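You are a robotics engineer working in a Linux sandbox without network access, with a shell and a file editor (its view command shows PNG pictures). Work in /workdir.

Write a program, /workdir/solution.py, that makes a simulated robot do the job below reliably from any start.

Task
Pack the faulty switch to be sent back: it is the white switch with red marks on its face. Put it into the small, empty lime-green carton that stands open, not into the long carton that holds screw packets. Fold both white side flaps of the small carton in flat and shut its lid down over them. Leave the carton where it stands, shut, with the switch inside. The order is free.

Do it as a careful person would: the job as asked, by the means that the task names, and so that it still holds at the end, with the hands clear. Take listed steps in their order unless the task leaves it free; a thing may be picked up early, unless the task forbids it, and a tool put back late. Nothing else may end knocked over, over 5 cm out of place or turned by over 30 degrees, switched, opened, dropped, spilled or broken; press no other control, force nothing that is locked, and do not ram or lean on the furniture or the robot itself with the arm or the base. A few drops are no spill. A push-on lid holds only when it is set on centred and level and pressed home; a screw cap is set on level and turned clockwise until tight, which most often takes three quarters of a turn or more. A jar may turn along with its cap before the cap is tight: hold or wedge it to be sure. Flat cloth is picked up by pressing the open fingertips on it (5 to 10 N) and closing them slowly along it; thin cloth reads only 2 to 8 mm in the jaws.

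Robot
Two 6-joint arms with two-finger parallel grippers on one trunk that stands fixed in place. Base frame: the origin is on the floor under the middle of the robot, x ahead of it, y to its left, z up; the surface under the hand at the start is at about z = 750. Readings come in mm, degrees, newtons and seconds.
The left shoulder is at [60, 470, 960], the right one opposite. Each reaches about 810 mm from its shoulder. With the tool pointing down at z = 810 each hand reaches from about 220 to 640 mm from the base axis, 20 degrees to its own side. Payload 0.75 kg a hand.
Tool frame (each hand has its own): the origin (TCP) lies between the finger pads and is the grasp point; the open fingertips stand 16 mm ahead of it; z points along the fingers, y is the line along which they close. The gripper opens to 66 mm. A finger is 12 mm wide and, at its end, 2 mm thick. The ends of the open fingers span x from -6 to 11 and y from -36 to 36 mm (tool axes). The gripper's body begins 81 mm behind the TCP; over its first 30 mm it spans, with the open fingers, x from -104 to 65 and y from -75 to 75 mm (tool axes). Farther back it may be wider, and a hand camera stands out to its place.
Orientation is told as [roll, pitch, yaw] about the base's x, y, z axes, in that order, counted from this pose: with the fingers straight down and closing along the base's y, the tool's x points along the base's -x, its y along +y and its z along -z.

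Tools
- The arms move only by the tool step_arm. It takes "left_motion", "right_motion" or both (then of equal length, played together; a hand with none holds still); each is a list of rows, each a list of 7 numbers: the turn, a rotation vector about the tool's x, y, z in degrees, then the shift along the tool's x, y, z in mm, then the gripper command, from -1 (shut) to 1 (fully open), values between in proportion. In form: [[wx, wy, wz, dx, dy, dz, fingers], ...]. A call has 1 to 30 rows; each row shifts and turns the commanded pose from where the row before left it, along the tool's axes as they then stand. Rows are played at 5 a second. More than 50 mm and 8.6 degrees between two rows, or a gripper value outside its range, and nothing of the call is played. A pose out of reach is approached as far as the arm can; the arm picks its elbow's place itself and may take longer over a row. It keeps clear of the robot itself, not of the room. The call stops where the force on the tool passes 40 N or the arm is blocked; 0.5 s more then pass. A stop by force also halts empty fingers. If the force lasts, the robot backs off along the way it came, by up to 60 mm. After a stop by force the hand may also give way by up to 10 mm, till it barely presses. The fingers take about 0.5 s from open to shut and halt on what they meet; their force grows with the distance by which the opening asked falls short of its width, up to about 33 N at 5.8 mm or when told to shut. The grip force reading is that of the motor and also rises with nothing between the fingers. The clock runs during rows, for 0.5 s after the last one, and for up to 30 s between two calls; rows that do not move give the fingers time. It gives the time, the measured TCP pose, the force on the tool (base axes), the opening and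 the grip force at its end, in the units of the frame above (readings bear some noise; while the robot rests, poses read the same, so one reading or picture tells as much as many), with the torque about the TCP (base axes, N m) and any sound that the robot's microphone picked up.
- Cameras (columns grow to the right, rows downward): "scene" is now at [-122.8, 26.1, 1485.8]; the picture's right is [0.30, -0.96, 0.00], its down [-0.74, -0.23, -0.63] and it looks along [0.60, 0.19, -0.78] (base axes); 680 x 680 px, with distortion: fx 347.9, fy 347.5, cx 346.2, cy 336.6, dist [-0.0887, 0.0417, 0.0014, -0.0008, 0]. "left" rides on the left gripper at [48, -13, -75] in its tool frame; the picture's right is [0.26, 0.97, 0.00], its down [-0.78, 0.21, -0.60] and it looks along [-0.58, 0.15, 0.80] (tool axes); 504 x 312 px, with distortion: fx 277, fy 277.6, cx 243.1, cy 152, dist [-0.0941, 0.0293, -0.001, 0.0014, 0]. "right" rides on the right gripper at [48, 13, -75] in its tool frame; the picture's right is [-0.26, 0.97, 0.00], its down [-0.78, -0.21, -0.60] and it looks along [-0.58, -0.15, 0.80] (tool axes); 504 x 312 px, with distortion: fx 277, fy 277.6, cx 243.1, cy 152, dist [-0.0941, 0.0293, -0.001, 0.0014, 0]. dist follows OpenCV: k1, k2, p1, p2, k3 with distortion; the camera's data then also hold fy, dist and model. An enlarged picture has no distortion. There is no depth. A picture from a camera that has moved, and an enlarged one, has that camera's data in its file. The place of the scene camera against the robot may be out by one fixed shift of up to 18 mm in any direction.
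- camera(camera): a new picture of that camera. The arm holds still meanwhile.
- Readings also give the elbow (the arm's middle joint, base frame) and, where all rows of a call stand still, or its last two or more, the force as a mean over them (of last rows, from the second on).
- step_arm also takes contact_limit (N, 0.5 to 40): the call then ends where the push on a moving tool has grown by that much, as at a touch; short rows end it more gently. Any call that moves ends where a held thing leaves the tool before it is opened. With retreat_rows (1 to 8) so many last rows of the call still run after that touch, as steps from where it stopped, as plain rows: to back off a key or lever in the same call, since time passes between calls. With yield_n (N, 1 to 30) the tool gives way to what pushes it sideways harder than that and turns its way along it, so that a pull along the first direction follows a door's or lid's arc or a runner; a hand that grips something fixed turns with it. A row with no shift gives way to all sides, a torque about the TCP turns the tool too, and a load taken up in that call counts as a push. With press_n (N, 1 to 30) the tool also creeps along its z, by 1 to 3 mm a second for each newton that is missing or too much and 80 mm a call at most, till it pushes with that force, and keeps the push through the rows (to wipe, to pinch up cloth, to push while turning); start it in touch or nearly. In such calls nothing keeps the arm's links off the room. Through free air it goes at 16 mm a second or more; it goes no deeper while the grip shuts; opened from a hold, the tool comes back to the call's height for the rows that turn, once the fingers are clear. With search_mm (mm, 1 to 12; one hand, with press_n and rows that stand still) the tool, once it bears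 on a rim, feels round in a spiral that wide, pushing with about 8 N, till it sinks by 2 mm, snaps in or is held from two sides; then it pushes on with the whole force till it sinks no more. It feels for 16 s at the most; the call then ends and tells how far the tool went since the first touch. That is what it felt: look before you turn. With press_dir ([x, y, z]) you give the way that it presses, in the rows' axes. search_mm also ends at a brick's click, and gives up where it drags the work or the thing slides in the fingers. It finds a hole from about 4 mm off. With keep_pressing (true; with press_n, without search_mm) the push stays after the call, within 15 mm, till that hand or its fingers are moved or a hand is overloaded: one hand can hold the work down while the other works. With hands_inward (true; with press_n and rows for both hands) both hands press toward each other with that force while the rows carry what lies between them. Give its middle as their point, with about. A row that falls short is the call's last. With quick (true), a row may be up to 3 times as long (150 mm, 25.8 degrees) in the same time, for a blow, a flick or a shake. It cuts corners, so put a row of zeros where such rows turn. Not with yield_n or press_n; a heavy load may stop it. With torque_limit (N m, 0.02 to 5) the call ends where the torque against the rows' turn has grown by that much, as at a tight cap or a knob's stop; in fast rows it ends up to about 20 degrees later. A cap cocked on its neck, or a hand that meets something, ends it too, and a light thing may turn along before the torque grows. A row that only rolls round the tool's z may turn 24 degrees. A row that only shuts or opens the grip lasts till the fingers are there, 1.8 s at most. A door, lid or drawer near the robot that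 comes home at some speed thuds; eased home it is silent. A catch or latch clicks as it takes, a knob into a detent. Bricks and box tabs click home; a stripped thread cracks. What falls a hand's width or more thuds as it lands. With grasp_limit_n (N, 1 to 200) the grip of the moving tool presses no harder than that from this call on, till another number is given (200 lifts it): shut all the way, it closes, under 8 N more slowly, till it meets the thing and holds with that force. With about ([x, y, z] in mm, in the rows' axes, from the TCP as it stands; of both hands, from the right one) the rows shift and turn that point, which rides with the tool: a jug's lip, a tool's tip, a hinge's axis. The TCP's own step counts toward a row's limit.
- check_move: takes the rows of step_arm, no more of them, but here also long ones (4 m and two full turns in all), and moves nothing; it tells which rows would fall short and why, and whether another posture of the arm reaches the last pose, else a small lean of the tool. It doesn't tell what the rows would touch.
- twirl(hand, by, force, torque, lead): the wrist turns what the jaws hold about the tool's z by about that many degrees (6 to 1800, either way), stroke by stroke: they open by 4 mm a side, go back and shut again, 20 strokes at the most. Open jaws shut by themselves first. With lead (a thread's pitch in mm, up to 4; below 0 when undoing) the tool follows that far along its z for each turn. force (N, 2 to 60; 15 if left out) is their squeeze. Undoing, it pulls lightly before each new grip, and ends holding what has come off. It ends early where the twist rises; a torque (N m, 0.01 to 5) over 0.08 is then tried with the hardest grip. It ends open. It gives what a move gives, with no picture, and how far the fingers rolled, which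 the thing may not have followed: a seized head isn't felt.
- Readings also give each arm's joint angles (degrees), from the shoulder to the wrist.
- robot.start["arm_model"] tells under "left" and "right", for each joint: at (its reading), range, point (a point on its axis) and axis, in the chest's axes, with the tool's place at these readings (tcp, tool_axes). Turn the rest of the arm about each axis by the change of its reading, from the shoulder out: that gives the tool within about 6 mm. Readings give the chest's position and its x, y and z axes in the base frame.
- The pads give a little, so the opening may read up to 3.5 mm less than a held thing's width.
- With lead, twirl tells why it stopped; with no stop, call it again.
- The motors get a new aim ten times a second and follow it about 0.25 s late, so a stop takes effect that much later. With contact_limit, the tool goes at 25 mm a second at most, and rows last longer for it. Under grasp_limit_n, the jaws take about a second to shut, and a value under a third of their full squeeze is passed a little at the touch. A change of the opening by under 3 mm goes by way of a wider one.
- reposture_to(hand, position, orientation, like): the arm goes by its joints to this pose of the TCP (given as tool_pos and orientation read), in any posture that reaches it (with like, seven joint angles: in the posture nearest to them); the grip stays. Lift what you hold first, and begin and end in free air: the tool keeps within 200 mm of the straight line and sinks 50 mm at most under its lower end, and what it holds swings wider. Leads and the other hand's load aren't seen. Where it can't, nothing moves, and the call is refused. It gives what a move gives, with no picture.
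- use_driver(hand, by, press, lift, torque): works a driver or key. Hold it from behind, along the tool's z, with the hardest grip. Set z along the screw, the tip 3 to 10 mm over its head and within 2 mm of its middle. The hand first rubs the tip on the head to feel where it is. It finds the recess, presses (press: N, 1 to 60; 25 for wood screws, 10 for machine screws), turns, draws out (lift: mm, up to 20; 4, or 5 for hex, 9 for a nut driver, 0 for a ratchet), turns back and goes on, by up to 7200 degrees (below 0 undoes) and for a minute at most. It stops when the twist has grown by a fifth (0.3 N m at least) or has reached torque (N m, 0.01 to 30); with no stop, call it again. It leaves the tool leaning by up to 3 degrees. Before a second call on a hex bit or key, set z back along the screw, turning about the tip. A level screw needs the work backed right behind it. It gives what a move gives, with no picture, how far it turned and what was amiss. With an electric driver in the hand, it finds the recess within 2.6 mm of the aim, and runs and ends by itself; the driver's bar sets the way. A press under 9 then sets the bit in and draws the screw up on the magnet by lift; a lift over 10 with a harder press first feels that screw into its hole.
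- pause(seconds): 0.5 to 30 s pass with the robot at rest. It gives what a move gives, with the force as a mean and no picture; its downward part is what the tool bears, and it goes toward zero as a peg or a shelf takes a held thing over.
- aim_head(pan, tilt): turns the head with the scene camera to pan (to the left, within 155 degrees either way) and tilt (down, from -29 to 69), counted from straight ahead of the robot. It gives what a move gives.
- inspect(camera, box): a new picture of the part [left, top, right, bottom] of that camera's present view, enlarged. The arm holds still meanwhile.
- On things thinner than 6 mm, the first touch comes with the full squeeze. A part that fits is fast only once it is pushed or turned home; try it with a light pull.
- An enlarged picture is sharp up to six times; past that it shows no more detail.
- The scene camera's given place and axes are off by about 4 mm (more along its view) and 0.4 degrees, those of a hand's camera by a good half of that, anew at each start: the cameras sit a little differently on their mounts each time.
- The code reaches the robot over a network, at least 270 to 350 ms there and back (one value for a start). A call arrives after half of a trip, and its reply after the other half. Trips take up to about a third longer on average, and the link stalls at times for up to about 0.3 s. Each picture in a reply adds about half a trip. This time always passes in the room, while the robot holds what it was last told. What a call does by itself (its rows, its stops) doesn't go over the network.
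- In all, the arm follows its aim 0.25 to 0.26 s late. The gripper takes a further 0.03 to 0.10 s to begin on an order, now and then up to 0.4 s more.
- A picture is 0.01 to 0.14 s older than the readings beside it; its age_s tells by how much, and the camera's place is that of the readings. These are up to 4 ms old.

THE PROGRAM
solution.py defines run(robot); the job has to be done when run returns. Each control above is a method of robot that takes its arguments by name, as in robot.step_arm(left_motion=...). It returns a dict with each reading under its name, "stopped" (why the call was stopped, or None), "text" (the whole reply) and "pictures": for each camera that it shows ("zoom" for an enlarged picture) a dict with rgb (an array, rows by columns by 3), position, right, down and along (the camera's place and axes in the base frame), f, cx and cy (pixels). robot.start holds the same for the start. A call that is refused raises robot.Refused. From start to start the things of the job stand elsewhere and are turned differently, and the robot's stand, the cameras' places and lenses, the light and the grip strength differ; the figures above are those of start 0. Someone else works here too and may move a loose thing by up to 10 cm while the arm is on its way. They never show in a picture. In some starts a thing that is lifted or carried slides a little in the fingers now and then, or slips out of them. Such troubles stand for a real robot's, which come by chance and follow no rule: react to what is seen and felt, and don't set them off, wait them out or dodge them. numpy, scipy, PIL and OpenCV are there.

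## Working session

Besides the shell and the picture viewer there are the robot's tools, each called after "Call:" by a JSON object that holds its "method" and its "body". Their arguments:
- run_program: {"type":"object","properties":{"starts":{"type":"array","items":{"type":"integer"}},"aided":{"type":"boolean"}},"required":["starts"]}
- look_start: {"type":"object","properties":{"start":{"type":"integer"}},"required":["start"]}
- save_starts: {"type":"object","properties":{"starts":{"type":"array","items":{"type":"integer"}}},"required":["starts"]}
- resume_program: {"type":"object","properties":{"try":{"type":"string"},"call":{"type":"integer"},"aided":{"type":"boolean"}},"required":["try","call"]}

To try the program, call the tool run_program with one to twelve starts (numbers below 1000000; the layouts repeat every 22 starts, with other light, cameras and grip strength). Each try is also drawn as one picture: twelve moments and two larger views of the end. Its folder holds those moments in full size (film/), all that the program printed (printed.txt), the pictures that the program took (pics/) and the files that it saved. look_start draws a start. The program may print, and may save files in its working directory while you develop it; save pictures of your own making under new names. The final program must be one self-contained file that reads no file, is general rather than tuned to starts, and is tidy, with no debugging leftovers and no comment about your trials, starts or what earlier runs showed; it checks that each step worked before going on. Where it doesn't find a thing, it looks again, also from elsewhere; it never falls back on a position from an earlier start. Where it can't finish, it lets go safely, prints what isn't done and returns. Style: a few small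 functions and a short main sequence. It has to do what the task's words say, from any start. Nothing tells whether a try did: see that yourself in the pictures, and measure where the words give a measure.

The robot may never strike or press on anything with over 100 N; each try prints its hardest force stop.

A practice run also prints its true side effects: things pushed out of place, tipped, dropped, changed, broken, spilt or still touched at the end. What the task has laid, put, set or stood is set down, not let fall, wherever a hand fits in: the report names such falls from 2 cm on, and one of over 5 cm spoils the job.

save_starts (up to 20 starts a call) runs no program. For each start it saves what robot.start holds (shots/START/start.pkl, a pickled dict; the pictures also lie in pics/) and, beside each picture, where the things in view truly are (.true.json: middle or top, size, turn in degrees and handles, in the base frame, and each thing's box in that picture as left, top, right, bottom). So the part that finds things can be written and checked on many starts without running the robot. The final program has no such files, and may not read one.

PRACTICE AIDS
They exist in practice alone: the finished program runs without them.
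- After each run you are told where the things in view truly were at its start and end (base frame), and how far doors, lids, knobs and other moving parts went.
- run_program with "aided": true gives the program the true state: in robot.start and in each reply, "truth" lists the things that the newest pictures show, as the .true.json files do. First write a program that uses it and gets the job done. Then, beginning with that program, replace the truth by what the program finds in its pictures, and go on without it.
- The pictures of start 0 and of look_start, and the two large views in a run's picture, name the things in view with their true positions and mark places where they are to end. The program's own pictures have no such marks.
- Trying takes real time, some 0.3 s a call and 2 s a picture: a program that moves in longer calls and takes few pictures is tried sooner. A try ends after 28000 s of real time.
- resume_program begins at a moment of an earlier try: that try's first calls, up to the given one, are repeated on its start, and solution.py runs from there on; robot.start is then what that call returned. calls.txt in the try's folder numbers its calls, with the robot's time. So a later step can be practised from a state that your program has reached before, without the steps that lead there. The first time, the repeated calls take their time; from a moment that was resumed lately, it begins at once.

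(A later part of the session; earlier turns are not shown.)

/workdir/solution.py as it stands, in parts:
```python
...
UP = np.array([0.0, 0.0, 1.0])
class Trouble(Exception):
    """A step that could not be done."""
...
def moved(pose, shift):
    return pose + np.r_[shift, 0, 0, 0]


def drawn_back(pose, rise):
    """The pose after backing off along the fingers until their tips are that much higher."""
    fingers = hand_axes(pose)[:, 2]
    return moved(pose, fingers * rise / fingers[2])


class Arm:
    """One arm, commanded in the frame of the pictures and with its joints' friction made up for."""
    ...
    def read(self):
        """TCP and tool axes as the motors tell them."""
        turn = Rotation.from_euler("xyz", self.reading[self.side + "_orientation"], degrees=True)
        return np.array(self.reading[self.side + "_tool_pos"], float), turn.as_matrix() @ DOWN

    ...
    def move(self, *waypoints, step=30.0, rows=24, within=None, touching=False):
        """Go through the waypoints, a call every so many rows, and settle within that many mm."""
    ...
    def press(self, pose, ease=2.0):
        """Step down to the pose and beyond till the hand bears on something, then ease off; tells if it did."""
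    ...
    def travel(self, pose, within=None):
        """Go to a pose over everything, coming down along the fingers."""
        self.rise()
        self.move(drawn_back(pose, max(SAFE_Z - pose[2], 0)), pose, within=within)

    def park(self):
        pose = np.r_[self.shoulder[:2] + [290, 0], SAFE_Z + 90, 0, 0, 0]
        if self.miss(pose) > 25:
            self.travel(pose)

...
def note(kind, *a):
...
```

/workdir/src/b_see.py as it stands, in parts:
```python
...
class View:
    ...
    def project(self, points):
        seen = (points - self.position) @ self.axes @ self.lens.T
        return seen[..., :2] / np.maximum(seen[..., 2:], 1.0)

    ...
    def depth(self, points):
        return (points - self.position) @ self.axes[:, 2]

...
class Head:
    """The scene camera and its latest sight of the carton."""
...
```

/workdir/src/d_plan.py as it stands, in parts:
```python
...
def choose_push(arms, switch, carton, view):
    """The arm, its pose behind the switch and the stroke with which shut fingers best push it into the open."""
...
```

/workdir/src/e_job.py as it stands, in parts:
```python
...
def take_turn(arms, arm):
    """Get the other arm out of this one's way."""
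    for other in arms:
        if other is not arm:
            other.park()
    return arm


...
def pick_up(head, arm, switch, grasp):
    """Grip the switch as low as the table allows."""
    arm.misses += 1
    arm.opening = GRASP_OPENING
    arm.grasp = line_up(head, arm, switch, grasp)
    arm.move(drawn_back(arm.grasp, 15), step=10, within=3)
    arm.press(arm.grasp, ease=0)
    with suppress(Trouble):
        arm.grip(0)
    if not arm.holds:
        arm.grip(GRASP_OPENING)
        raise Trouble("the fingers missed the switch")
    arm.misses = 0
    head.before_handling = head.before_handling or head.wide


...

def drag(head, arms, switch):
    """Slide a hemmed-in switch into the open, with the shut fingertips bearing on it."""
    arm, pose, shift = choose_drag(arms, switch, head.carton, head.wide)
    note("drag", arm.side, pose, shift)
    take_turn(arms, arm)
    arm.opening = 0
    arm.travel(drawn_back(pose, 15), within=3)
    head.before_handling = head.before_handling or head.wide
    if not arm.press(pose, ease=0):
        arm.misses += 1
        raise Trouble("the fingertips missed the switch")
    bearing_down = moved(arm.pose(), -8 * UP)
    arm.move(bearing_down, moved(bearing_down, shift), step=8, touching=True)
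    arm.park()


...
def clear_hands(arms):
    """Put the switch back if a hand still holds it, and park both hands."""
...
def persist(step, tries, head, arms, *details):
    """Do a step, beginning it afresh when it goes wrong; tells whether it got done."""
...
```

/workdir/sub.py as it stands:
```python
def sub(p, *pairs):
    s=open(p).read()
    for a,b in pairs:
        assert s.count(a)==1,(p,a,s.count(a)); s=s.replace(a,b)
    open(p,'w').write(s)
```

```bash
cd /workdir && cat src/a_base.py src/b_see.py
```

```text
"""Put the red-marked switch into the small lime carton, fold its flaps in and shut its lid.

Lengths are in mm and angles in degrees. The carton's own frame stands on the table under its
middle, with x along its length and y towards the hinge of the lid. A hand pose is
[x, y, z, lean_x, lean_y, yaw]: the fingertips' place, how far they point away from straight
down, and the hand's turn about the vertical.
"""
from contextlib import suppress
from dataclasses import dataclass, replace
from functools import cache, cached_property
from itertools import product

import cv2
import numpy as np
from scipy import ndimage
from scipy.optimize import least_squares
from scipy.spatial.transform import Rotation

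TABLE = 750.0
UP = np.array([0.0, 0.0, 1.0])


class Trouble(Exception):
    """A step that could not be done."""


def rotation(vector):
    return Rotation.from_rotvec(vector, degrees=True).as_matrix()


def turn_between(axes, other):
    """Rotation vector, in base axes, that takes axes to other."""
    return Rotation.from_matrix(other @ axes.T).as_rotvec(degrees=True)


def heading(angle):
    return np.array([np.cos(np.radians(angle)), np.sin(np.radians(angle)), 0.0])


def bearing(vector):
    return np.degrees(np.arctan2(vector[1], vector[0]))


def wrap(angle, period=360):
    return (angle + period / 2) % period - period / 2


# ---------------------------------------------------------------- the carton's shape

OTHER, WHITE, GREEN = range(3)
OUTER_COLOURS = [WHITE] + [GREEN, OTHER, GREEN] * 2 + [WHITE, WHITE, GREEN, GREEN]
FLAP_PANELS = (7, 8)
LID = 2


@dataclass(frozen=True)
class Hinge:
    """A folding panel: the side it stands on, its crease's place and its length."""
    name: str
    side: np.ndarray
    offset: float
    height: float
    length: float

    def point(self, angle, radius, clear=0.0):
        """A point of the panel at this opening angle, or one that far clear of its outer face."""
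        cos, sin = heading(angle)[:2]
        return (self.side * (self.offset - radius * cos + clear * sin)
                + UP * (self.height + radius * sin + clear * cos))


HINGES = [Hinge("the first side flap", heading(180), 99.6, 63.5, 69.7),
          Hinge("the second side flap", heading(0), 99.6, 63.5, 69.7),
          Hinge("the lid", heading(90), 62.0, 65.3, 126.5)]


@dataclass(frozen=True)
class Carton:
    origin: np.ndarray
    axes: np.ndarray
    angles: tuple = (130.0, 130.0, 130.0)

    def world(self, points):
        return np.asarray(points) @ self.axes.T + self.origin

    def local(self, points):
        return (np.asarray(points) - self.origin) @ self.axes

    def contains(self, points):
        return (abs(self.local(points)[..., :2]) < (97, 60)).all(-1)

    def is_flat(self, part):
        return self.angles[part] < 8

    def opened(self, part, angle):
        return replace(self, angles=tuple(angle if i == part else a for i, a in enumerate(self.angles)))

    def turned(self, angle):
        return replace(self, axes=rotation(angle * UP) @ self.axes)

    def apart(self, other):
        """How far the walls of the two stand from each other at most."""
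        return np.linalg.norm((self.panels() - other.panels())[0], axis=1).max()

    def panels(self):
        """Corners of floor, wall prints, flaps, lid and tuck lip, anticlockwise as seen from outside."""
        x, y = heading(0), heading(90)
        foot, rim = (np.array([(side * along, side * -62, height) for side in (1, -1) for along in (-100, split, 100)])
                     for split, height in ((18, 0), (25, 64.3)))
        quads = [foot[[5, 3, 2, 0]] + UP] + [[foot[i], foot[i - 5], rim[i - 5], rim[i]] for i in range(6)]
        for flap, angle in zip(HINGES[:LID], self.angles):
            root, edge = flap.point(angle, 0), flap.point(angle, flap.length)
            quads.append([root - 59 * y, root + 61 * y, edge + 58 * y, edge - 26.7 * y])
        for half, near, far in ((100.3, (0, 1.2), (126, 1.2)), (94.5, (123, 0), (123, -21.4))):
            a, b = (HINGES[LID].point(self.angles[LID], *p) for p in (near, far))
            quads.append([a + half * x, a - half * x, b - half * x, b + half * x])
        return self.world(quads)

    def surface(self):
        """Points spread over everything but the floor."""
        points = []
        for a, b, c, d in self.panels()[1:]:
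            counts = [int(np.linalg.norm(side) / 13) + 2 for side in (b - a, d - a)]
            points += list(np.linspace(np.linspace(a, b, counts[0]), np.linspace(d, c, counts[0]), counts[1]))
        return np.vstack(points)


# ---------------------------------------------------------------- seeing

TIGHT, LOOSE = 0.15, 5.0


class View:
    """An undistorted picture and its camera."""

    def __init__(self, picture):
        self.lens = np.array([[picture["f"], 0, picture["cx"]],
                              [0, picture.get("fy", picture["f"]), picture["cy"]], [0, 0, 1]])
        rgb = cv2.undistort(np.asarray(picture["rgb"]), self.lens, np.array(picture.get("dist", [0.0] * 5)))
        self.rgb = cv2.GaussianBlur(rgb.astype(np.float32), (0, 0), 0.7)
        self.position = np.array(picture["position"], float)
        self.axes = np.array([picture["right"], picture["down"], picture["along"]], float).T
        self.hidden = np.zeros(rgb.shape[:2], np.uint8)
        self.pale = self.rgb.min(2)
        self.lime = self.rgb[..., 1] - self.rgb[..., [0, 2]].max(2)

    def project(self, points):
        seen = (points - self.position) @ self.axes @ self.lens.T
        return seen[..., :2] / np.maximum(seen[..., 2:], 1.0)

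    def rays(self, pixels):
        return np.c_[pixels, np.ones(len(pixels))] @ np.linalg.inv(self.lens).T @ self.axes.T

    def shows(self, pixels):
        return sample(1 - self.hidden, pixels, order=0, mode="constant") > 0

    @cached_property
    def colours(self):
        """How much each pixel looks like white card and like lime print, from 0 to 1."""
        top = self.rgb.max(2) + 8
        bright = np.clip((self.pale / np.percentile(self.pale, 99) - 0.3) / 0.25, 0, 1)
        plain = np.clip((self.pale / top - 0.62) / 0.12, 0, 1)
        return np.dstack([bright * plain, np.clip((self.lime / top - 0.1) / 0.12, 0, 1)])

    def depth(self, points):
        return (points - self.position) @ self.axes[:, 2]

    def mapped(self, image, grid):
        """What an image of this view shows at a grid of points."""
        return cv2.remap(image, self.project(grid).astype(np.float32), None, cv2.INTER_LINEAR)


def level_grid(low, high, height):
    """Points a millimetre apart between two corners, the columns along x and the rows along y."""
    x, y = np.meshgrid(np.arange(low[0], high[0], 1.0), np.arange(low[1], high[1], 1.0))
    return np.dstack([x, y, np.full_like(x, height)])


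def sample(image, pixels, order=1, mode="nearest"):
    return ndimage.map_coordinates(image, [pixels[..., 1], pixels[..., 0]], order=order, mode=mode)


def trace(view, panels, pixels):
    """Colour and depth of the carton's nearest panel at these pixels."""
    rays = view.rays(pixels)
    corners = panels - view.position
    rims = np.cross(corners, np.roll(corners, -1, 1))
    colour, depth = np.full(len(rays), OTHER), np.full(len(rays), np.inf)
    for corner, rim, outer in zip(corners[:, 0], rims, OUTER_COLOURS):
        normal = rim.sum(0)
        facing = normal @ corner
        distance = facing / (rays @ normal + 1e-9)
        hit = (rays @ rim.T * facing > 0).all(1) & (distance < depth)
        colour[hit], depth[hit] = outer if facing < 0 else WHITE, distance[hit]
    return colour, depth


def match_carton(view, guesses, span, cell):
    """Slide each guess's outline over the picture by up to span pixels; the best come first."""
    colours = view.colours - np.float32([0.35, 0])
    colours[view.hidden > 0] = 0
    small = cv2.resize(colours, None, fx=1 / cell, fy=1 / cell, interpolation=cv2.INTER_AREA)
    slide, margin = int(span / cell), 80
    small = np.pad(small, ((margin, margin), (margin, margin), (0, 0)))
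    found = []
    for guess in guesses:
        panels = guess.panels()
        cells = view.project(panels).reshape(-1, 2) / cell
        left, top = np.maximum(cells.min(0) - 3, slide - margin).astype(int)
        right, bottom = np.minimum(cells.max(0) + 4, np.array(small.shape[1::-1]) - margin - slide).astype(int)
        if right <= left or bottom <= top:
            continue
        grid = np.dstack(np.meshgrid(np.arange(left, right), np.arange(top, bottom)))
        colour = trace(view, panels, (grid.reshape(-1, 2) + 0.5) * cell - 0.5)[0].reshape(grid.shape[:2])
        white, green = colour == WHITE, colour == GREEN
        around = cv2.dilate(white.astype(np.uint8), np.ones((5, 5))) > 0
        pattern = np.dstack([white * 1.0 - (around & ~white), green * 1.5 - white])
        window = small[top + margin - slide:bottom + margin + slide, left + margin - slide:right + margin + slide]
        scores = cv2.matchTemplate(window, pattern.astype(np.float32), cv2.TM_CCORR)
        _, score, _, best = cv2.minMaxLoc(scores / np.sqrt((pattern ** 2).sum()))
        middle = guess.origin + 65 * UP
        ray = view.rays([view.project(middle) + (np.array(best) - slide) * cell])[0]
        origin = view.position + ray * (middle[2] - view.position[2]) / ray[2] - 65 * UP
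        found.append((score, replace(guess, origin=origin)))
    return [carton for _, carton in sorted(found, key=lambda item: -item[0])]


def edge_on(view, panel):
    normal, sight = np.cross(panel[1] - panel[0], panel[3] - panel[0]), panel[0] - view.position
    return abs(normal @ sight) < 0.12 * np.linalg.norm(normal) * np.linalg.norm(sight)


def edge_points(panels, spots):
    panel, corner, share = spots
    return panels[panel, corner] * (1 - share[:, None]) + panels[panel, (corner + 1) % 4] * share[:, None]


def find_edges(view, carton, reach):
    """Spots on the carton's visible outlines, their normals, and the edges found along these.

    Also tells which edges are strong, and which have to show because the colour changes there.
    """
    panels = carton.panels()
    telling = [i for i in range(1, len(panels)) if not (i in FLAP_PANELS and edge_on(view, panels[i]))]
    spots = [g.ravel() for g in np.meshgrid(telling, np.arange(4), np.linspace(0.06, 0.94, 12))]
    points = edge_points(panels, spots)
    pixels = view.project(points)
    along = view.project(edge_points(panels, spots[:2] + [spots[2] + 0.05])) - pixels
    length = np.linalg.norm(along, axis=1) + 1e-9
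    normal = along[:, ::-1] * [-1, 1] / length[:, None]
    (before, near), (after, far) = (trace(view, panels, pixels + step * normal) for step in (-2, 2))
    in_front = trace(view, panels, pixels)[1] > view.depth(points) - 1
    white = (before == WHITE) | (after == WHITE)
    gap = np.maximum(near, far) > np.minimum(near, far) + 15
    wide = np.equal([trace(view, panels, pixels + step * normal)[0] for step in (-5, 5)], [before, after]).all(0)
    keep = (((before != after) | (white & gap)) & in_front & wide & view.shows(pixels)
            & (length > 0.3 * np.median(length)))
    colour = np.where(white, WHITE, GREEN)
    rising = (1 * (after == colour) - (before == colour))[keep, None]
    pixels, normal = pixels[keep], normal[keep]
    steps = np.arange(-reach - 1, reach + 1.1, 0.5)
    line = pixels[:, None] + steps[:, None] * normal[:, None]
    profile = np.where(white[keep, None], sample(view.pale, line), sample(view.lime, line))
    rise = (profile[:, 4:] - profile[:, :-4]) * view.shows(line[:, 2:-2])
    contrast = np.where(rising, rising * rise, abs(rise))
    best = (contrast * np.exp(-0.5 * (steps[2:-2] / reach) ** 2)).argmax(1)
    rows = np.arange(len(best))
    return [s[keep] for s in spots], normal, line[rows, best + 2], contrast[rows, best] > 8, rising[:, 0] != 0


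def miscoloured(view, carton):
    """How many spots of a grid over the carton show lime where it is white, or white where it is lime."""
    panels = carton.panels()
    corners = view.project(panels).reshape(-1, 2)
    pixels = np.dstack(np.meshgrid(*np.linspace(corners.min(0), corners.max(0), 30).T)).reshape(-1, 2)
    colour = trace(view, panels, pixels)[0] * view.shows(pixels)
    white, green = (sample(view.colours[..., layer], pixels) for layer in range(2))
    return green[colour == WHITE].sum() + white[colour == GREEN].sum()


def fit_carton(view, guess, reaches, slack):
    """Fit the carton's outlines to the picture; gives the support for the fit, and the carton.

    slack tells how far height, tilt and hinge angles may differ from the guess. Support is the
    count of outline spots seen in place, less a price for each one missing and for wrong colours.
    """
    height, tilt, *angles = slack
    spread = np.array([300, 300, height, tilt, tilt, 100, *angles])

    def varied(change):
        return Carton(guess.origin + change[:3], rotation(change[3:6]) @ guess.axes,
                      tuple(guess.angles + change[6:]))

    def misfit(change):
        return ((view.project(edge_points(varied(change).panels(), spots)) - found) * normal).sum(1) * strong

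    def cost(change):
        miss = misfit(change)
        return np.r_[miss / (1 + (miss / (0.7 + reach / 5)) ** 2) ** 0.4, change / spread]

    change = np.zeros(9)
    for reach in reaches:
        spots, normal, found, strong, due = find_edges(view, varied(change), reach)
        if strong.sum() < 20:
            return -np.inf, guess
        change = least_squares(cost, change, max_nfev=8).x
    in_place = np.clip(np.where(strong, 2 - abs(misfit(change)), -2), -0.5 - due, 1).sum()
    return in_place - miscoloured(view, varied(change)), varied(change)


def best_fit(view, guesses, reaches, slack):
    """The best supported fit, or None; panels stand as in the first guess unless that is clearly wrong."""
    fits = []
    for guess in guesses:
        turned = np.not_equal(guess.angles, guesses[0].angles)
        support, carton = fit_carton(view, guess, reaches, (*slack[:2], *np.where(turned, LOOSE, slack[2])))
        fits.append((support - 15 * turned.any(), carton))
    support, carton = max(fits, key=lambda fit: fit[0], default=(0, None))
    note("fit", view, support, carton, [f[0] for f in fits])
    return carton if support > 40 else None


def locate_carton(view, shapes, slack):
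    """The carton close to where these guesses have it, in a picture that shows it large."""
    guesses = list(shapes)
    for shape in shapes:
        guesses += match_carton(view, [shape.turned(yaw) for yaw in range(-12, 13, 4)], 60, 4)[:2]
    return best_fit(view, guesses, (14, 9, 5, 3), slack)


SWITCH_HEIGHT = 17.0
MARK = 22.6 + 7.5j
MARKS = np.array([MARK, MARK.conjugate(), -MARK, -MARK.conjugate()])
FACE = np.array([complex(x, y) for x, y in product(np.linspace(-27, 27, 28), np.linspace(-11, 11, 12))])


@dataclass(frozen=True)
class Switch:
    """The middle of its underside and the direction of its length."""
    foot: np.ndarray
    yaw: float


def at(image, places):
    """Values of a map at places written as complex numbers."""
    return sample(image, np.stack([places.real, places.imag], -1))


def above_median(rows):
    return np.maximum(rows - np.median(rows, axis=1, keepdims=True), 1e-9)


def standardised(values):
    values = values - values.mean(-1, keepdims=True)
    return values / (np.linalg.norm(values, axis=-1, keepdims=True) + 1e-9)


def find_marked_plate(view, low, high, sized=False):
    """The white plate with a red cross in each corner, if it lies face up between these corners.

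    With sized, its height comes from how large it looks instead of from the table's.
    """
    rgb = view.mapped(view.rgb, level_grid(low, high, TABLE + SWITCH_HEIGHT)) / np.percentile(view.pale, 99.8)
    rgb = cv2.GaussianBlur(rgb, (0, 0), 1.8)
    red, pale = rgb[..., 0] - rgb[..., 1] - abs(rgb[..., 1] - rgb[..., 2]), rgb.min(2)
    peaks = (red == cv2.dilate(red, np.ones((9, 9)))) & (red - cv2.blur(red, (15, 15)) > 0.02) & (pale > 0.2)
    spots = np.argwhere(peaks) @ [1j, 1]
    size_slack = max(0.13, 22 / (view.position[2] - TABLE - SWITCH_HEIGHT))
    first, second = np.nonzero(np.triu(abs(abs(spots[:, None] - spots) / abs(2 * MARK) - 1) < size_slack))
    if not len(first):
        return None
    middles = np.tile((spots[first] + spots[second]) / 2, 2)
    turns = np.concatenate([(spots[first] - spots[second]) / (2 * mark) for mark in MARKS[:2]])
    faces = middles[:, None] + turns[:, None] * FACE
    pattern = np.exp(-0.5 * (abs(FACE[:, None] - MARKS) / 3) ** 2).sum(1)
    likeness = standardised(above_median(at(red, faces)) ** 0.7) @ standardised(pattern)
    likeness[np.percentile(at(pale, faces), 25, axis=1) < 0.3] = 0
    likeness[np.median(at(pale / (rgb.max(2) + 0.03), faces), axis=1) < 0.74] = 0
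    best = likeness.argmax()
    if likeness[best] < 0.78:
        return None
    marks = middles[best] + turns[best] * MARKS
    patch = np.array([complex(*p) for p in product(range(-5, 6), repeat=2) if np.hypot(*p) < 5.5])
    for _ in range(3):
        weight = above_median(at(red, marks[:, None] + patch))
        marks = marks + weight @ patch / weight.sum(1)
    turn = np.vdot(MARKS, marks) / np.vdot(MARKS, MARKS)
    top = np.array([low[0] + marks.mean().real, low[1] + marks.mean().imag, TABLE + SWITCH_HEIGHT])
    top = view.position + (top - view.position) / abs(turn) if sized else top
    return Switch(top - SWITCH_HEIGHT * UP, np.degrees(np.angle(turn)))


def find_fallen_switch(view, low, high, carton, earlier):
    """The switch any way up: dark spots on the carton's floor, or a white block that the earlier view lacks."""
    grid = level_grid(low, high, TABLE + SWITCH_HEIGHT / 2)
    pixels, pale = view.project(grid), view.mapped(view.pale, grid)
    depth = trace(view, carton.panels(), pixels.reshape(-1, 2))[1].reshape(pale.shape)
    floor = carton.contains(grid) & (depth > view.depth(grid)) & view.shows(pixels)
    spots = ndimage.binary_erosion(floor, iterations=8) & (pale < 0.7 * ndimage.grey_closing(pale, 9))
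    note("fallen", spots.sum())
    if spots.sum() > 70:
        return Switch(np.r_[grid[spots].mean(0)[:2], TABLE], 0)
    white, white_before = (seen.mapped(seen.colours, grid)[..., 0] > 0.3 for seen in (view, earlier))
    white &= np.isinf(depth) & (pale > 1.6 * ndimage.grey_opening(pale, 45))
    blobs = ndimage.label(ndimage.binary_opening(ndimage.binary_closing(white, iterations=4), iterations=4))[0]
    for number in set(blobs[pale > 0.75 * np.percentile(view.pale, 99.8)]) - {0}:
        blob = blobs == number
        corners = cv2.boxPoints(cv2.minAreaRect(np.float32(grid[blob][:, :2])))
        sides = np.diff(corners[:3], axis=0)
        width, length = sorted(np.linalg.norm(sides, axis=1))
        note("blob", corners.mean(0), length, width, white_before[blob].mean(), blob.sum())
        if 45 < length < 72 and 17 < width < 42 and white_before[blob].mean() < 0.4:
            return Switch(np.r_[corners.mean(0), TABLE], bearing(max(sides, key=np.linalg.norm)))
    return None


CARTON_LOOKS = [(None, TIGHT), (0, TIGHT), (0, LOOSE), (20, LOOSE), (-20, LOOSE)]


class Head:
    """The scene camera and its latest sight of the carton."""

    def __init__(self, robot):
        self.robot = robot
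        self.error = np.zeros(3)
        self.carton = None
        self.wide = self.before_handling = None

    def corrected(self, picture):
        view = View(picture)
        view.position -= self.error
        return view

    def look(self, pan):
        self.robot.aim_head(pan=pan, tilt=55)
        self.wide = self.corrected(self.robot.camera(camera="scene")["pictures"]["scene"])
        return self.wide

    def zoom(self, point, half):
        size = np.array(self.wide.hidden.shape[::-1])
        middle = np.clip(self.wide.project(point), half, size - half)
        box = [int(v) for v in (*(middle - half), *(middle + half))]
        return self.corrected(self.robot.inspect(camera="scene", box=box)["pictures"]["zoom"])

    def search_carton(self, shapes, pan, slack):
        """Look for a carton of one of these shapes all over the work area."""
        view, matches = self.look(pan), []
        for shape in shapes:
            guesses = [Carton(np.array([x, y, TABLE]), rotation(yaw * UP), shape.angles)
                       for x, y, yaw in product((280, 420), range(-420, 421, 120), range(0, 360, 10))]
            matches += match_carton(view, guesses, 36, 3)[:12]
        return best_fit(view, matches, (6, 4, 2), slack)

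    def find_carton(self, part=None, looks=CARTON_LOOKS):
        """Find the carton where it last stood, or else anywhere; part is a panel that may have turned."""
        first = self.carton is None
        shapes = [Carton(np.zeros(3), np.eye(3)) if first else self.carton]
        if part is not None:
            shapes += [self.carton.opened(part, angle) for angle in (0, 25, 60, 100, 160)]
        for pan, give in looks:
            slack = (15 if first else 0.3, 0.1, give)
            near = self.carton if pan is None else self.search_carton(shapes, pan, slack)
            if near:
                guesses = [replace(near, angles=shape.angles) for shape in shapes] + [near] * (give == LOOSE)
                seen = locate_carton(self.zoom(near.origin + 80 * UP, 90), guesses, slack)
                if seen:
                    return self.remember(seen)
        raise Trouble("the small carton was not found")

    def remember(self, seen):
        """Keep the carton as standing level on the table; its first sight corrects the camera's height."""
        error = (seen.origin[2] - TABLE) * UP
        if self.carton is None:
            self.error = error
            self.wide.position -= error
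        angles = tuple(0 if seen.is_flat(part) else angle for part, angle in enumerate(seen.angles))
        self.carton = Carton(seen.origin - error, rotation(bearing(seen.axes[:, 0]) * UP), angles)
        return self.carton

    def carton_stays(self):
        """Look again whether the carton stands as it did, as far as the arms let it be seen."""
        before = self.carton
        with suppress(Trouble):
            self.find_carton(looks=CARTON_LOOKS[:2])
        return self.carton.apart(before) < 10

    def spot_switch(self, view, near, radius, sized=False):
        """The switch near a point in any camera's view: by its marks or, once handled, also as a fallen thing."""
        switch = find_marked_plate(view, near - radius, near + radius, sized)
        if not switch and self.before_handling:
            switch = find_fallen_switch(view, near - radius, near + radius, self.carton, self.before_handling)
        note("spot", switch)
        return switch

    def find_switch(self):
        """Go over the work area in enlarged pictures, beginning beside the carton."""
        for y in sorted(range(-450, 451, 300), key=lambda y: abs(y + 150 - self.carton.origin[1])):
            point = np.array([385, y, TABLE])
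            switch = self.spot_switch(self.zoom(point, 100), point, 215)
            if switch:
                return self.spot_switch(self.zoom(switch.foot, 70), switch.foot, 90) or switch
        return None
```

```bash
cd /workdir && cat src/c_arm.py src/z_debug.py; cat exp/dragfirst.py exp/hem.py; cat lg.sh
```

```text
# ---------------------------------------------------------------- moving

DOWN = np.diag([-1.0, 1.0, -1.0])
TIP_AHEAD_OF_TCP, TIP_AHEAD_OF_WRIST = 16.0, 216.0
FULL_OPENING = 66.0
WRIST_REACH, LINK_LENGTH, FOREARM_RADIUS = 592.0, 303.0, 38.0
SAFE_Z = TABLE + 220
PLATE_FRONT, PLATE_TOP = 180.0, 840.0
JOINT_LAG = np.array([[-0.3, 0.2], [-1.8, 0.7], [0, 0], [-0.8, 0.4], [-0.2, 0.2], [-0.2, 0.3], [-0.3, 0.3]])


def hand_axes(pose):
    return rotation([pose[4], -pose[3], 0]) @ rotation(pose[5] * UP) @ DOWN


def moved(pose, shift):
    return pose + np.r_[shift, 0, 0, 0]


def drawn_back(pose, rise):
    """The pose after backing off along the fingers until their tips are that much higher."""
    fingers = hand_axes(pose)[:, 2]
    return moved(pose, fingers * rise / fingers[2])


class Arm:
    """One arm, commanded in the frame of the pictures and with its joints' friction made up for."""

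    def __init__(self, robot, side):
        self.robot, self.side = robot, side
        self.model = robot.start["arm_model"][side]
        self.chest = np.array(robot.start["chest position"])
        self.shoulder = self.chest + self.model["point"][1]
        self.reading = robot.start
        self.order = self.read()
        self.opening = self.gap
        self.lag = JOINT_LAG.copy()
        self.grasp, self.misses = None, 0
        self.shift, self.twist, self.sighted = np.zeros(3), np.eye(3), False

    @property
    def gap(self):
        return self.reading[self.side + "_finger_gap"]

    @property
    def upthrust(self):
        return self.reading[self.side + "_ft_force"][2]

    @property
    def joints(self):
        return np.array(self.reading[self.side + "_joint angles"])

    @property
    def holds(self):
        return self.opening == 0 and 10 < self.gap < 33

    def azimuth(self, point):
        return bearing(point[:3] - self.shoulder)

    def distance(self, point):
        return np.linalg.norm((point[:3] - self.shoulder)[:2])

    def read(self):
        """TCP and tool axes as the motors tell them."""
        turn = Rotation.from_euler("xyz", self.reading[self.side + "_orientation"], degrees=True)
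        return np.array(self.reading[self.side + "_tool_pos"], float), turn.as_matrix() @ DOWN

    def twist_at(self, point):
        swing = rotation(self.azimuth(point) * UP)
        return swing @ self.twist @ swing.T

    def as_read(self, pose):
        """What the motors tell when the hand truly has this pose."""
        axes = self.twist_at(pose).T @ hand_axes(pose)
        return pose[:3] - self.shift - TIP_AHEAD_OF_TCP * axes[:, 2], axes

    def pose(self):
        tcp, axes = self.read()
        tip = tcp + TIP_AHEAD_OF_TCP * axes[:, 2] + self.shift
        axes = self.twist_at(tip) @ axes
        lean = np.degrees(np.arccos(min(-axes[2, 2], 1))) * heading(bearing(axes[:, 2]))
        yaw = bearing(-rotation([-lean[1], lean[0], 0]) @ axes[:, 0])
        return np.r_[tip, lean[:2], self.yaw_near(tip, yaw)]

    def yaw_near(self, point, yaw):
        return self.azimuth(point) + wrap(yaw - self.azimuth(point))

    def wrist(self, pose):
        tcp, axes = self.as_read(pose)
        return tcp - (TIP_AHEAD_OF_WRIST - TIP_AHEAD_OF_TCP) * axes[:, 2]

    def reaches(self, pose):
        return 190 < np.linalg.norm(self.wrist(pose) - self.shoulder) < WRIST_REACH

    def forearm(self, pose):
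        """Points along the forearm, whose elbow stands up, for a pose in reach."""
        span = self.wrist(pose) - self.shoulder
        upward = UP - span * span[2] / (span @ span)
        elbow = span / 2 + upward * np.sqrt((LINK_LENGTH ** 2 - span @ span / 4) / (upward @ upward))
        return self.shoulder + self.shift + np.linspace(span, elbow, 8)

    def plate(self):
        """Points along the front of the plate that the arms stand on."""
        x = PLATE_FRONT + self.shift[0]
        return np.array(list(product((x - 40, x), range(-620, 621, 20), [PLATE_TOP])))

    def over_plate(self, pose):
        """The pose, drawn back if it would put the fingertips down beside that plate."""
        beside = pose[0] < PLATE_FRONT + self.shift[0] + 30
        return drawn_back(pose, beside * max(0, PLATE_TOP + 7 - pose[2]))

    def stretched(self, pose, offset=(0, 0, 0)):
        """The pose shifted along the tool's axes, leaning as much more out or in as the arm needs."""
        def leant(lean):
            turned = pose + np.r_[0, 0, 0, lean * heading(self.azimuth(pose))[:2], 0]
            return moved(turned, hand_axes(turned) @ offset)

        return next(filter(self.reaches, map(leant, sorted(range(-30, 60), key=abs))), leant(0))

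    def hovering(self, pose, back):
        """The pose drawn back, and a little aside so that the hand camera sees where the tips will be."""
        return self.stretched(pose, (0.25 * (back - 15), 0, -back))

    def jacobian(self, joints):
        """Shift and turn of the tool for a degree of each joint."""
        turn, origin, lines = np.eye(3), self.chest, []
        for axis, point, change in zip(self.model["axis"], self.model["point"], joints - self.model["at"]):
            lines.append((turn @ axis, turn @ point + origin))
            turn = turn @ rotation(np.multiply(axis, change))
            origin = lines[-1][1] - turn @ point
        tcp = turn @ self.model["tcp"] + origin
        return np.array([np.r_[np.radians(np.cross(axis, tcp - point)), axis] for axis, point in lines]).T

    def joint_change(self, joints, start, end):
        return np.linalg.pinv(self.jacobian(joints)) @ np.r_[end[0] - start[0], turn_between(start[1], end[1])]

    def send(self, rows):
        try:
            self.reading = self.robot.step_arm(**{self.side + "_motion": rows})
        except self.robot.Refused as refusal:
            raise Trouble(f"a move of the {self.side} arm was refused: {refusal}") from refusal
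        if self.reading["stopped"]:
            note("play", self, None)
            self.order = self.read()
            raise Trouble(f"the {self.side} arm was {self.reading['stopped']}")

    def led(self, joints, aim, lead):
        """The aim with each joint that much farther on."""
        extra = self.jacobian(joints) @ lead
        return aim[0] + extra[:3], rotation(extra[3:]) @ aim[1]

    def play(self, poses, touching=False):
        """Go through these poses, each joint led by what it lags in the way that it goes."""
        joints, last = self.joints, self.read()
        lead, rows = self.joint_change(joints, last, self.order), []
        for pose in poses:
            aim = self.as_read(self.stretched(pose))
            change = np.clip(self.joint_change(joints, last, aim), -15, 15)
            joints, last = joints + change, aim
            lead = np.clip(lead + 6 * change, *self.lag.T)
            rows += self.rows_to(*self.led(joints, aim, lead))
        for first in range(0, len(rows), 30):
            self.send(rows[first:first + 30])
            note("play", self, poses[-1])
        held_back = self.miss(poses[-1]) > (40 if touching else 20)
        if held_back or "out of reach" in self.reading["text"]:
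            note("short", self.reading["text"][-400:])
            self.order = self.led(self.joints, self.read(), lead)
        elif not touching:
            behind = self.joint_change(self.joints, self.read(), self.order)
            self.lag += 0.6 * (self.lag == lead[:, None]) * (behind - lead)[:, None]
            self.lag = np.sort(np.clip(self.lag, JOINT_LAG - 1, JOINT_LAG + 1))
        if held_back:
            raise Trouble(f"the {self.side} arm was held back")

    def rows_to(self, tcp, axes):
        start, facing = self.order
        turn = facing.T @ turn_between(facing, axes)
        count = int(max(np.linalg.norm(tcp - start) / 48, np.linalg.norm(turn) / 8.4)) + 1
        self.order = tcp, axes
        fingers = np.clip(2 * self.opening / FULL_OPENING - 1, -1, 1)
        return [np.r_[turn / count, (facing @ rotation(turn * i / count)).T @ (tcp - start) / count, fingers].tolist()
                for i in range(count)]

    def miss(self, pose):
        return np.linalg.norm(self.pose()[:3] - pose[:3])

    def move(self, *waypoints, step=30.0, rows=24, within=None, touching=False):
        """Go through the waypoints, a call every so many rows, and settle within that many mm."""
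        path = [self.pose()]
        for pose in waypoints:
            change = pose - path[-1]
            count = int(max(np.linalg.norm(change[:3]) / step, np.linalg.norm(change[3:]) / 7)) + 1
            path += list(np.linspace(path[-1], pose, count + 1)[1:])
        for first in range(1, len(path), rows):
            self.play(path[first:first + rows], touching)
        for _ in range(3):
            if within and self.miss(path[-1]) > within:
                self.play([path[-1]] * 2)

    def press(self, pose, ease=2.0):
        """Step down to the pose and beyond till the hand bears on something, then ease off; tells if it did."""
        firm = max(self.upthrust, 8) + 12
        for height in np.arange(7.5, -18, -2.5):
            before = self.pose()[2]
            self.play([moved(pose, height * UP)], touching=True)
            stalled = height < -4 and self.pose()[2] > max(pose[2] + height + 4.5, before - 1)
            if stalled or self.upthrust > firm:
                self.play([moved(self.pose(), ease * UP)], touching=True)
                return True
        return False

    def rise(self):
        """Back off along the fingers to a height from which the hand clears everything."""
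        pose = self.pose()
        if pose[2] < SAFE_Z - 20:
            self.move(drawn_back(pose, SAFE_Z - pose[2]), step=20)

    def travel(self, pose, within=None):
        """Go to a pose over everything, coming down along the fingers."""
        self.rise()
        self.move(drawn_back(pose, max(SAFE_Z - pose[2], 0)), pose, within=within)

    def park(self):
        pose = np.r_[self.shoulder[:2] + [290, 0], SAFE_Z + 90, 0, 0, 0]
        if self.miss(pose) > 25:
            self.travel(pose)

    def grip(self, opening):
        self.opening = opening
        self.send(self.rows_to(*self.order) * 4)
        note("grip", self, None)

    def look(self):
        """The hand camera's view, with what the fingers cover marked as hidden."""
        view = View(self.robot.camera(camera=self.side)["pictures"][self.side])
        pose = self.pose()
        twist = self.twist_at(pose)
        view.position = pose[:3] + twist @ (view.position + self.shift - pose[:3])
        view.axes = twist @ view.axes
        outline = [(x, self.gap / 2 + y, z) for xs, ys, z in (((-5, 11), (-2, 4), 2), ((-29, 29), (0, 28), -62))
                   for x, y in product(xs, ys)]
        for side in (-1, 1):
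            pixels = view.project(pose[:3] + np.multiply(outline, [1, side, 1]) @ hand_axes(pose).T)
            cv2.fillConvexPoly(view.hidden, cv2.convexHull(pixels.astype(np.int32)), 1)
        return view

    def sight(self, carton):
        """Learn from the hand camera's views of the carton how far off the motors' readings are."""
        self.opening, self.shift, self.twist = FULL_OPENING, np.zeros(3), np.eye(3)
        guesses = [replace(carton, origin=carton.origin + shift) for shift in product((-12, 12), repeat=3)]
        errors = []
        for aside in (-10, 0, 10):
            out = np.clip(self.distance(carton.origin) - 150, 200, 510) * heading(self.azimuth(carton.origin) + aside)
            tip = np.r_[self.shoulder[:2] + out[:2], TABLE + 260]
            self.travel(np.r_[tip, 0, 0, bearing(carton.origin - tip)])
            seen = locate_carton(self.look(), [carton] + guesses, (15, 2, TIGHT))
            if seen:
                tip = self.pose()[:3]
                turn = turn_between(seen.axes, carton.axes) @ rotation(self.azimuth(tip) * UP)
                errors.append([carton.world(seen.local(tip)) - tip, turn])
                note("sight", self.side, *errors[-1])
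        if not errors:
            raise Trouble(f"the {self.side} hand's camera does not see the carton")
        self.shift, turn = np.median(errors, axis=0)
        self.twist = rotation(turn)


np.set_printoptions(precision=1, suppress=True, linewidth=250)
_LOG = open("log.txt", "w")
_N = [0]


def _truth(r):
    if "truth" not in r:
        return ""
    g = {x["name"]: x for x in r["truth"]}
    c, s = g.get("small lime carton", {}), g.get("red-crossed returned switch", {})
    return (f'T {c.get("centre")} {c.get("yaw")} {c.get("tilt")} '
            f'{[g.get("small lime carton " + n, {}).get("now") for n in ("left flap", "right flap", "lid")]}'
            f' sw {s.get("centre")} {s.get("yaw")} {s.get("tilt")}').replace(".0", "").replace(",", "")


def note(kind, *a):
    import inspect
    if kind in ("play", "grip"):
        arm, pose = a
        r = arm.reading
        names = [f.function for f in inspect.stack()[2:7] if f.function not in ("move", "run", "_run", "<module>", "main")]
        out = [arm.side[0], r["time"], "<".join(names[:2]), arm.pose().round().astype(int), "err", (arm.pose() - pose)[:3] if pose is not None else "",
               "Fz", r[arm.side + "_ft_force"][2], "gap", arm.gap, r["stopped"] or "", r.get("heard", ""), _truth(r)]
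    elif kind == "fit":
        view, support, seen, all_ = a
        out = [support, np.round(all_), None]
        if seen is not None:
            im = np.ascontiguousarray(view.rgb.astype(np.uint8))
            im[view.hidden > 0, 2] = 90
            for q in view.project(seen.panels()):
                cv2.polylines(im, [np.round(q).astype(np.int32)], True, (255, 0, 0), 1)
            _N[0] += 1
            cv2.imwrite(f"fit{_N[0]:02d}.png", im[..., ::-1])
            out = [_N[0], support, seen.origin, round(bearing(seen.axes[:, 0]), 1), np.array(seen.angles), np.round(all_)]
    elif kind == "spot":
        out = [a[0].foot, round(a[0].yaw, 1)] if a[0] else [None]
    else:
        out = a
    print(kind, *out, file=_LOG, flush=True)


_advance = advance
_D = {}


def advance(head, arms, switch):
    if _D:
        return _advance(head, arms, switch)
    _D["done"] = True
    return drag(head, arms, switch)


_carry = carry
_H = {}


def carry(head, arm, release):
    """Practice: the first time, let the switch fall where no grasp is possible."""
    if _H:
        return _carry(head, arm, release)
    _H["done"] = True
    c, arms = head.carton, [arm, Arm(arm.robot, "left" if arm.side == "right" else "right")]
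    r = np.random.default_rng(int(abs(arm.robot.start["left_tool_pos"][0]) * 10))
    for _ in range(3000):
        f, y = np.r_[c.origin[:2] + r.uniform(-240, 240, 2), TABLE], r.uniform(0, 180)
        P = c.local([f + a * heading(y) + b * heading(y + 90) for a in (-35, 0, 35) for b in (-20, 20)])
        if not (245 < f[0] < 450) or (abs(P[:, :2]) < (101, 63)).all(1).any() or room_at(f, c) > 70 or f[1] > c.origin[1]:
            continue
        opts = releases(arm, [(0, f + 25 * UP, y)], c)
        if opts and not any(grasps(a, Switch(f, y), c) for a in arms):
            pose = min(opts, key=lambda o: o[0])[1]
            note("HEM", f, y, pose)
            arm.travel(pose, within=3)
            arm.grip(RELEASE_OPENING)
            arm.move(arm.hovering(pose, 95), step=12)
            raise Trouble("practice drop")
    raise Trouble("no hemmed place")


def run(robot):
    arms = [Arm(robot, side) for side in ("right", "left")]
    clear_hands(arms)
    head = Head(robot)
    print(persist(pack_switch, 4, head, arms))
#!/bin/bash
# short view of logs
for d in "$@"; do echo "== $d"; grep -v "^play\|^grip" $d/log.txt | sed 's/\[[-0-9. inf]*\]$//' | cut -c1-170; grep "stopped" $d/log.txt | cut -c1-260; grep "^play" $d/log.txt | tail -1 | cut -c1-200; done
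```

```bash
cd /workdir && cp final_v10.py solution.py && python3 - <<'EOF'
from sub import sub
import re
s=open('src/e_job.py').read()
a=s.index('def drag(head'); b=s.index('def advance(')
s=s[:a]+'''def push(head, arms, switch):
    """Push a hemmed-in switch into the open, with the shut fingertips just above the table."""
    arm, pose, stroke = choose_push(arms, switch, head.carton, head.wide)
    note("push", arm.side, pose, stroke)
    take_turn(arms, arm)
    arm.opening = 0
    arm.travel(drawn_back(pose, 25), within=3)
    head.before_touching(switch)
    if not arm.press(pose, ease=3):
        raise Trouble("the fingertips did not find the table")
    arm.move(moved(arm.pose(), stroke), step=8, touching=True)
    arm.park()


'''+s[b:]
open('src/e_job.py','w').write(s)
sub('src/e_job.py',('        drag(head, arms, switch)\n','        push(head, arms, switch)\n'),
 ('''    arm.misses = 0
    head.before_handling = head.before_handling or head.wide
''','''    arm.misses = 0
'''),
 ('''    arm.move(drawn_back(arm.grasp, 15), step=10, within=3)
    arm.press(arm.grasp, ease=0)
''','''    arm.move(drawn_back(arm.grasp, 15), step=10, within=3)
    head.before_touching(switch)
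    arm.press(arm.grasp, ease=0)
'''))
sub('src/b_see.py',('''    def spot_switch(self, view''','''    def before_touching(self, switch):
        """Keep a view of the table as it was at first, less the switch, to know the switch later any way up."""
        if not self.untouched:
            view = self.untouched = self.wide
            radius = 40 * view.lens[0, 0] / view.depth(switch.foot)
            cv2.circle(view.colours, view.project(switch.foot + 8 * UP).astype(int), int(radius), (0, 0), -1)

    def spot_switch(self, view'''),
 ('self.wide = self.before_handling = None','self.wide = self.untouched = None'),
 ('if not switch and self.before_handling:','if not switch and self.untouched:'),
 ('self.carton, self.before_handling)','self.carton, self.untouched)'),
 ('45 < length < 72','38 < length < 72'))
EOF
grep -n "before_handling\|drag" src/*.py
cat > exp/pushfirst.py <<'EOF'


_advance = advance
_D = {}


def advance(head, arms, switch):
    if _D:
        return _advance(head, arms, switch)
    _D["done"] = True
    return push(head, arms, switch)


def run(robot):
    arms = [Arm(robot, side) for side in ("right", "left")]
    clear_hands(arms)
    head = Head(robot)
    print(persist(pack_switch, 4, head, arms))
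EOF
./build.sh exp/pushfirst.py; cat t41.py | head -50
```

```text
import sys
N=int(sys.argv[1]); sys.argv[1:]=['[]']
from t22 import *
d=open('/tmp/d_plan_drag.py').read(); exec(d[d.index('def choose_drag'):d.index('def fold_path')])
def tried(f,*a):
    try: return f(*a)
    except Trouble: return None
def one(seed):
    r=np.random.default_rng(seed); n=seed%22; c,s0=real(n); arms=[Arm(R,x) for x in ('right','left')]
    while True:
        f=np.r_[c.origin[:2]+r.uniform(-260,260,2),TABLE]; y=r.uniform(0,180); s=Switch(f,y)
        P=c.local([f+a*heading(y)+b*heading(y+90) for a in np.linspace(-29,29,5) for b in (-13,13)])
        if 235<f[0]<490 and f[1]<c.origin[1]+60 and not (abs(P[:,:2])<(101,63)).all(1).any() and room_at(f,c)<110: break
    if any(grasps(a,s,c,[0]) for a in arms) or any(grasps(a,s,c,[-8,8]) for a in arms): return 'grasp',
    if any(grasps(a,s,c.opened(int(c.local(f)[0]>0),0)) for a in arms): return 'fold',
    t=time.time(); p=tried(choose_push,arms,s,c,V()); t=time.time()-t
    l=c.local(f); under=abs(l[0])<100 and 0<l[1]<143
    return 'under lid' if under else 'other', 'push' if p else '-', 'drag' if tried(choose_drag,arms,s,c,V()) else '-', (seed,n,l[:2],round(y-bearing(c.axes[:,0]))%180,p and (p[0].side,p[1][3:],p[2][:2]),round(t))
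with Pool() as P: X=P.map(one,range(N),chunksize=2)
from collections import Counter
print(Counter(x[:3] for x in X))
for x in X:
    if x[0]=='other': print(*x[1:3],*x[3])
```

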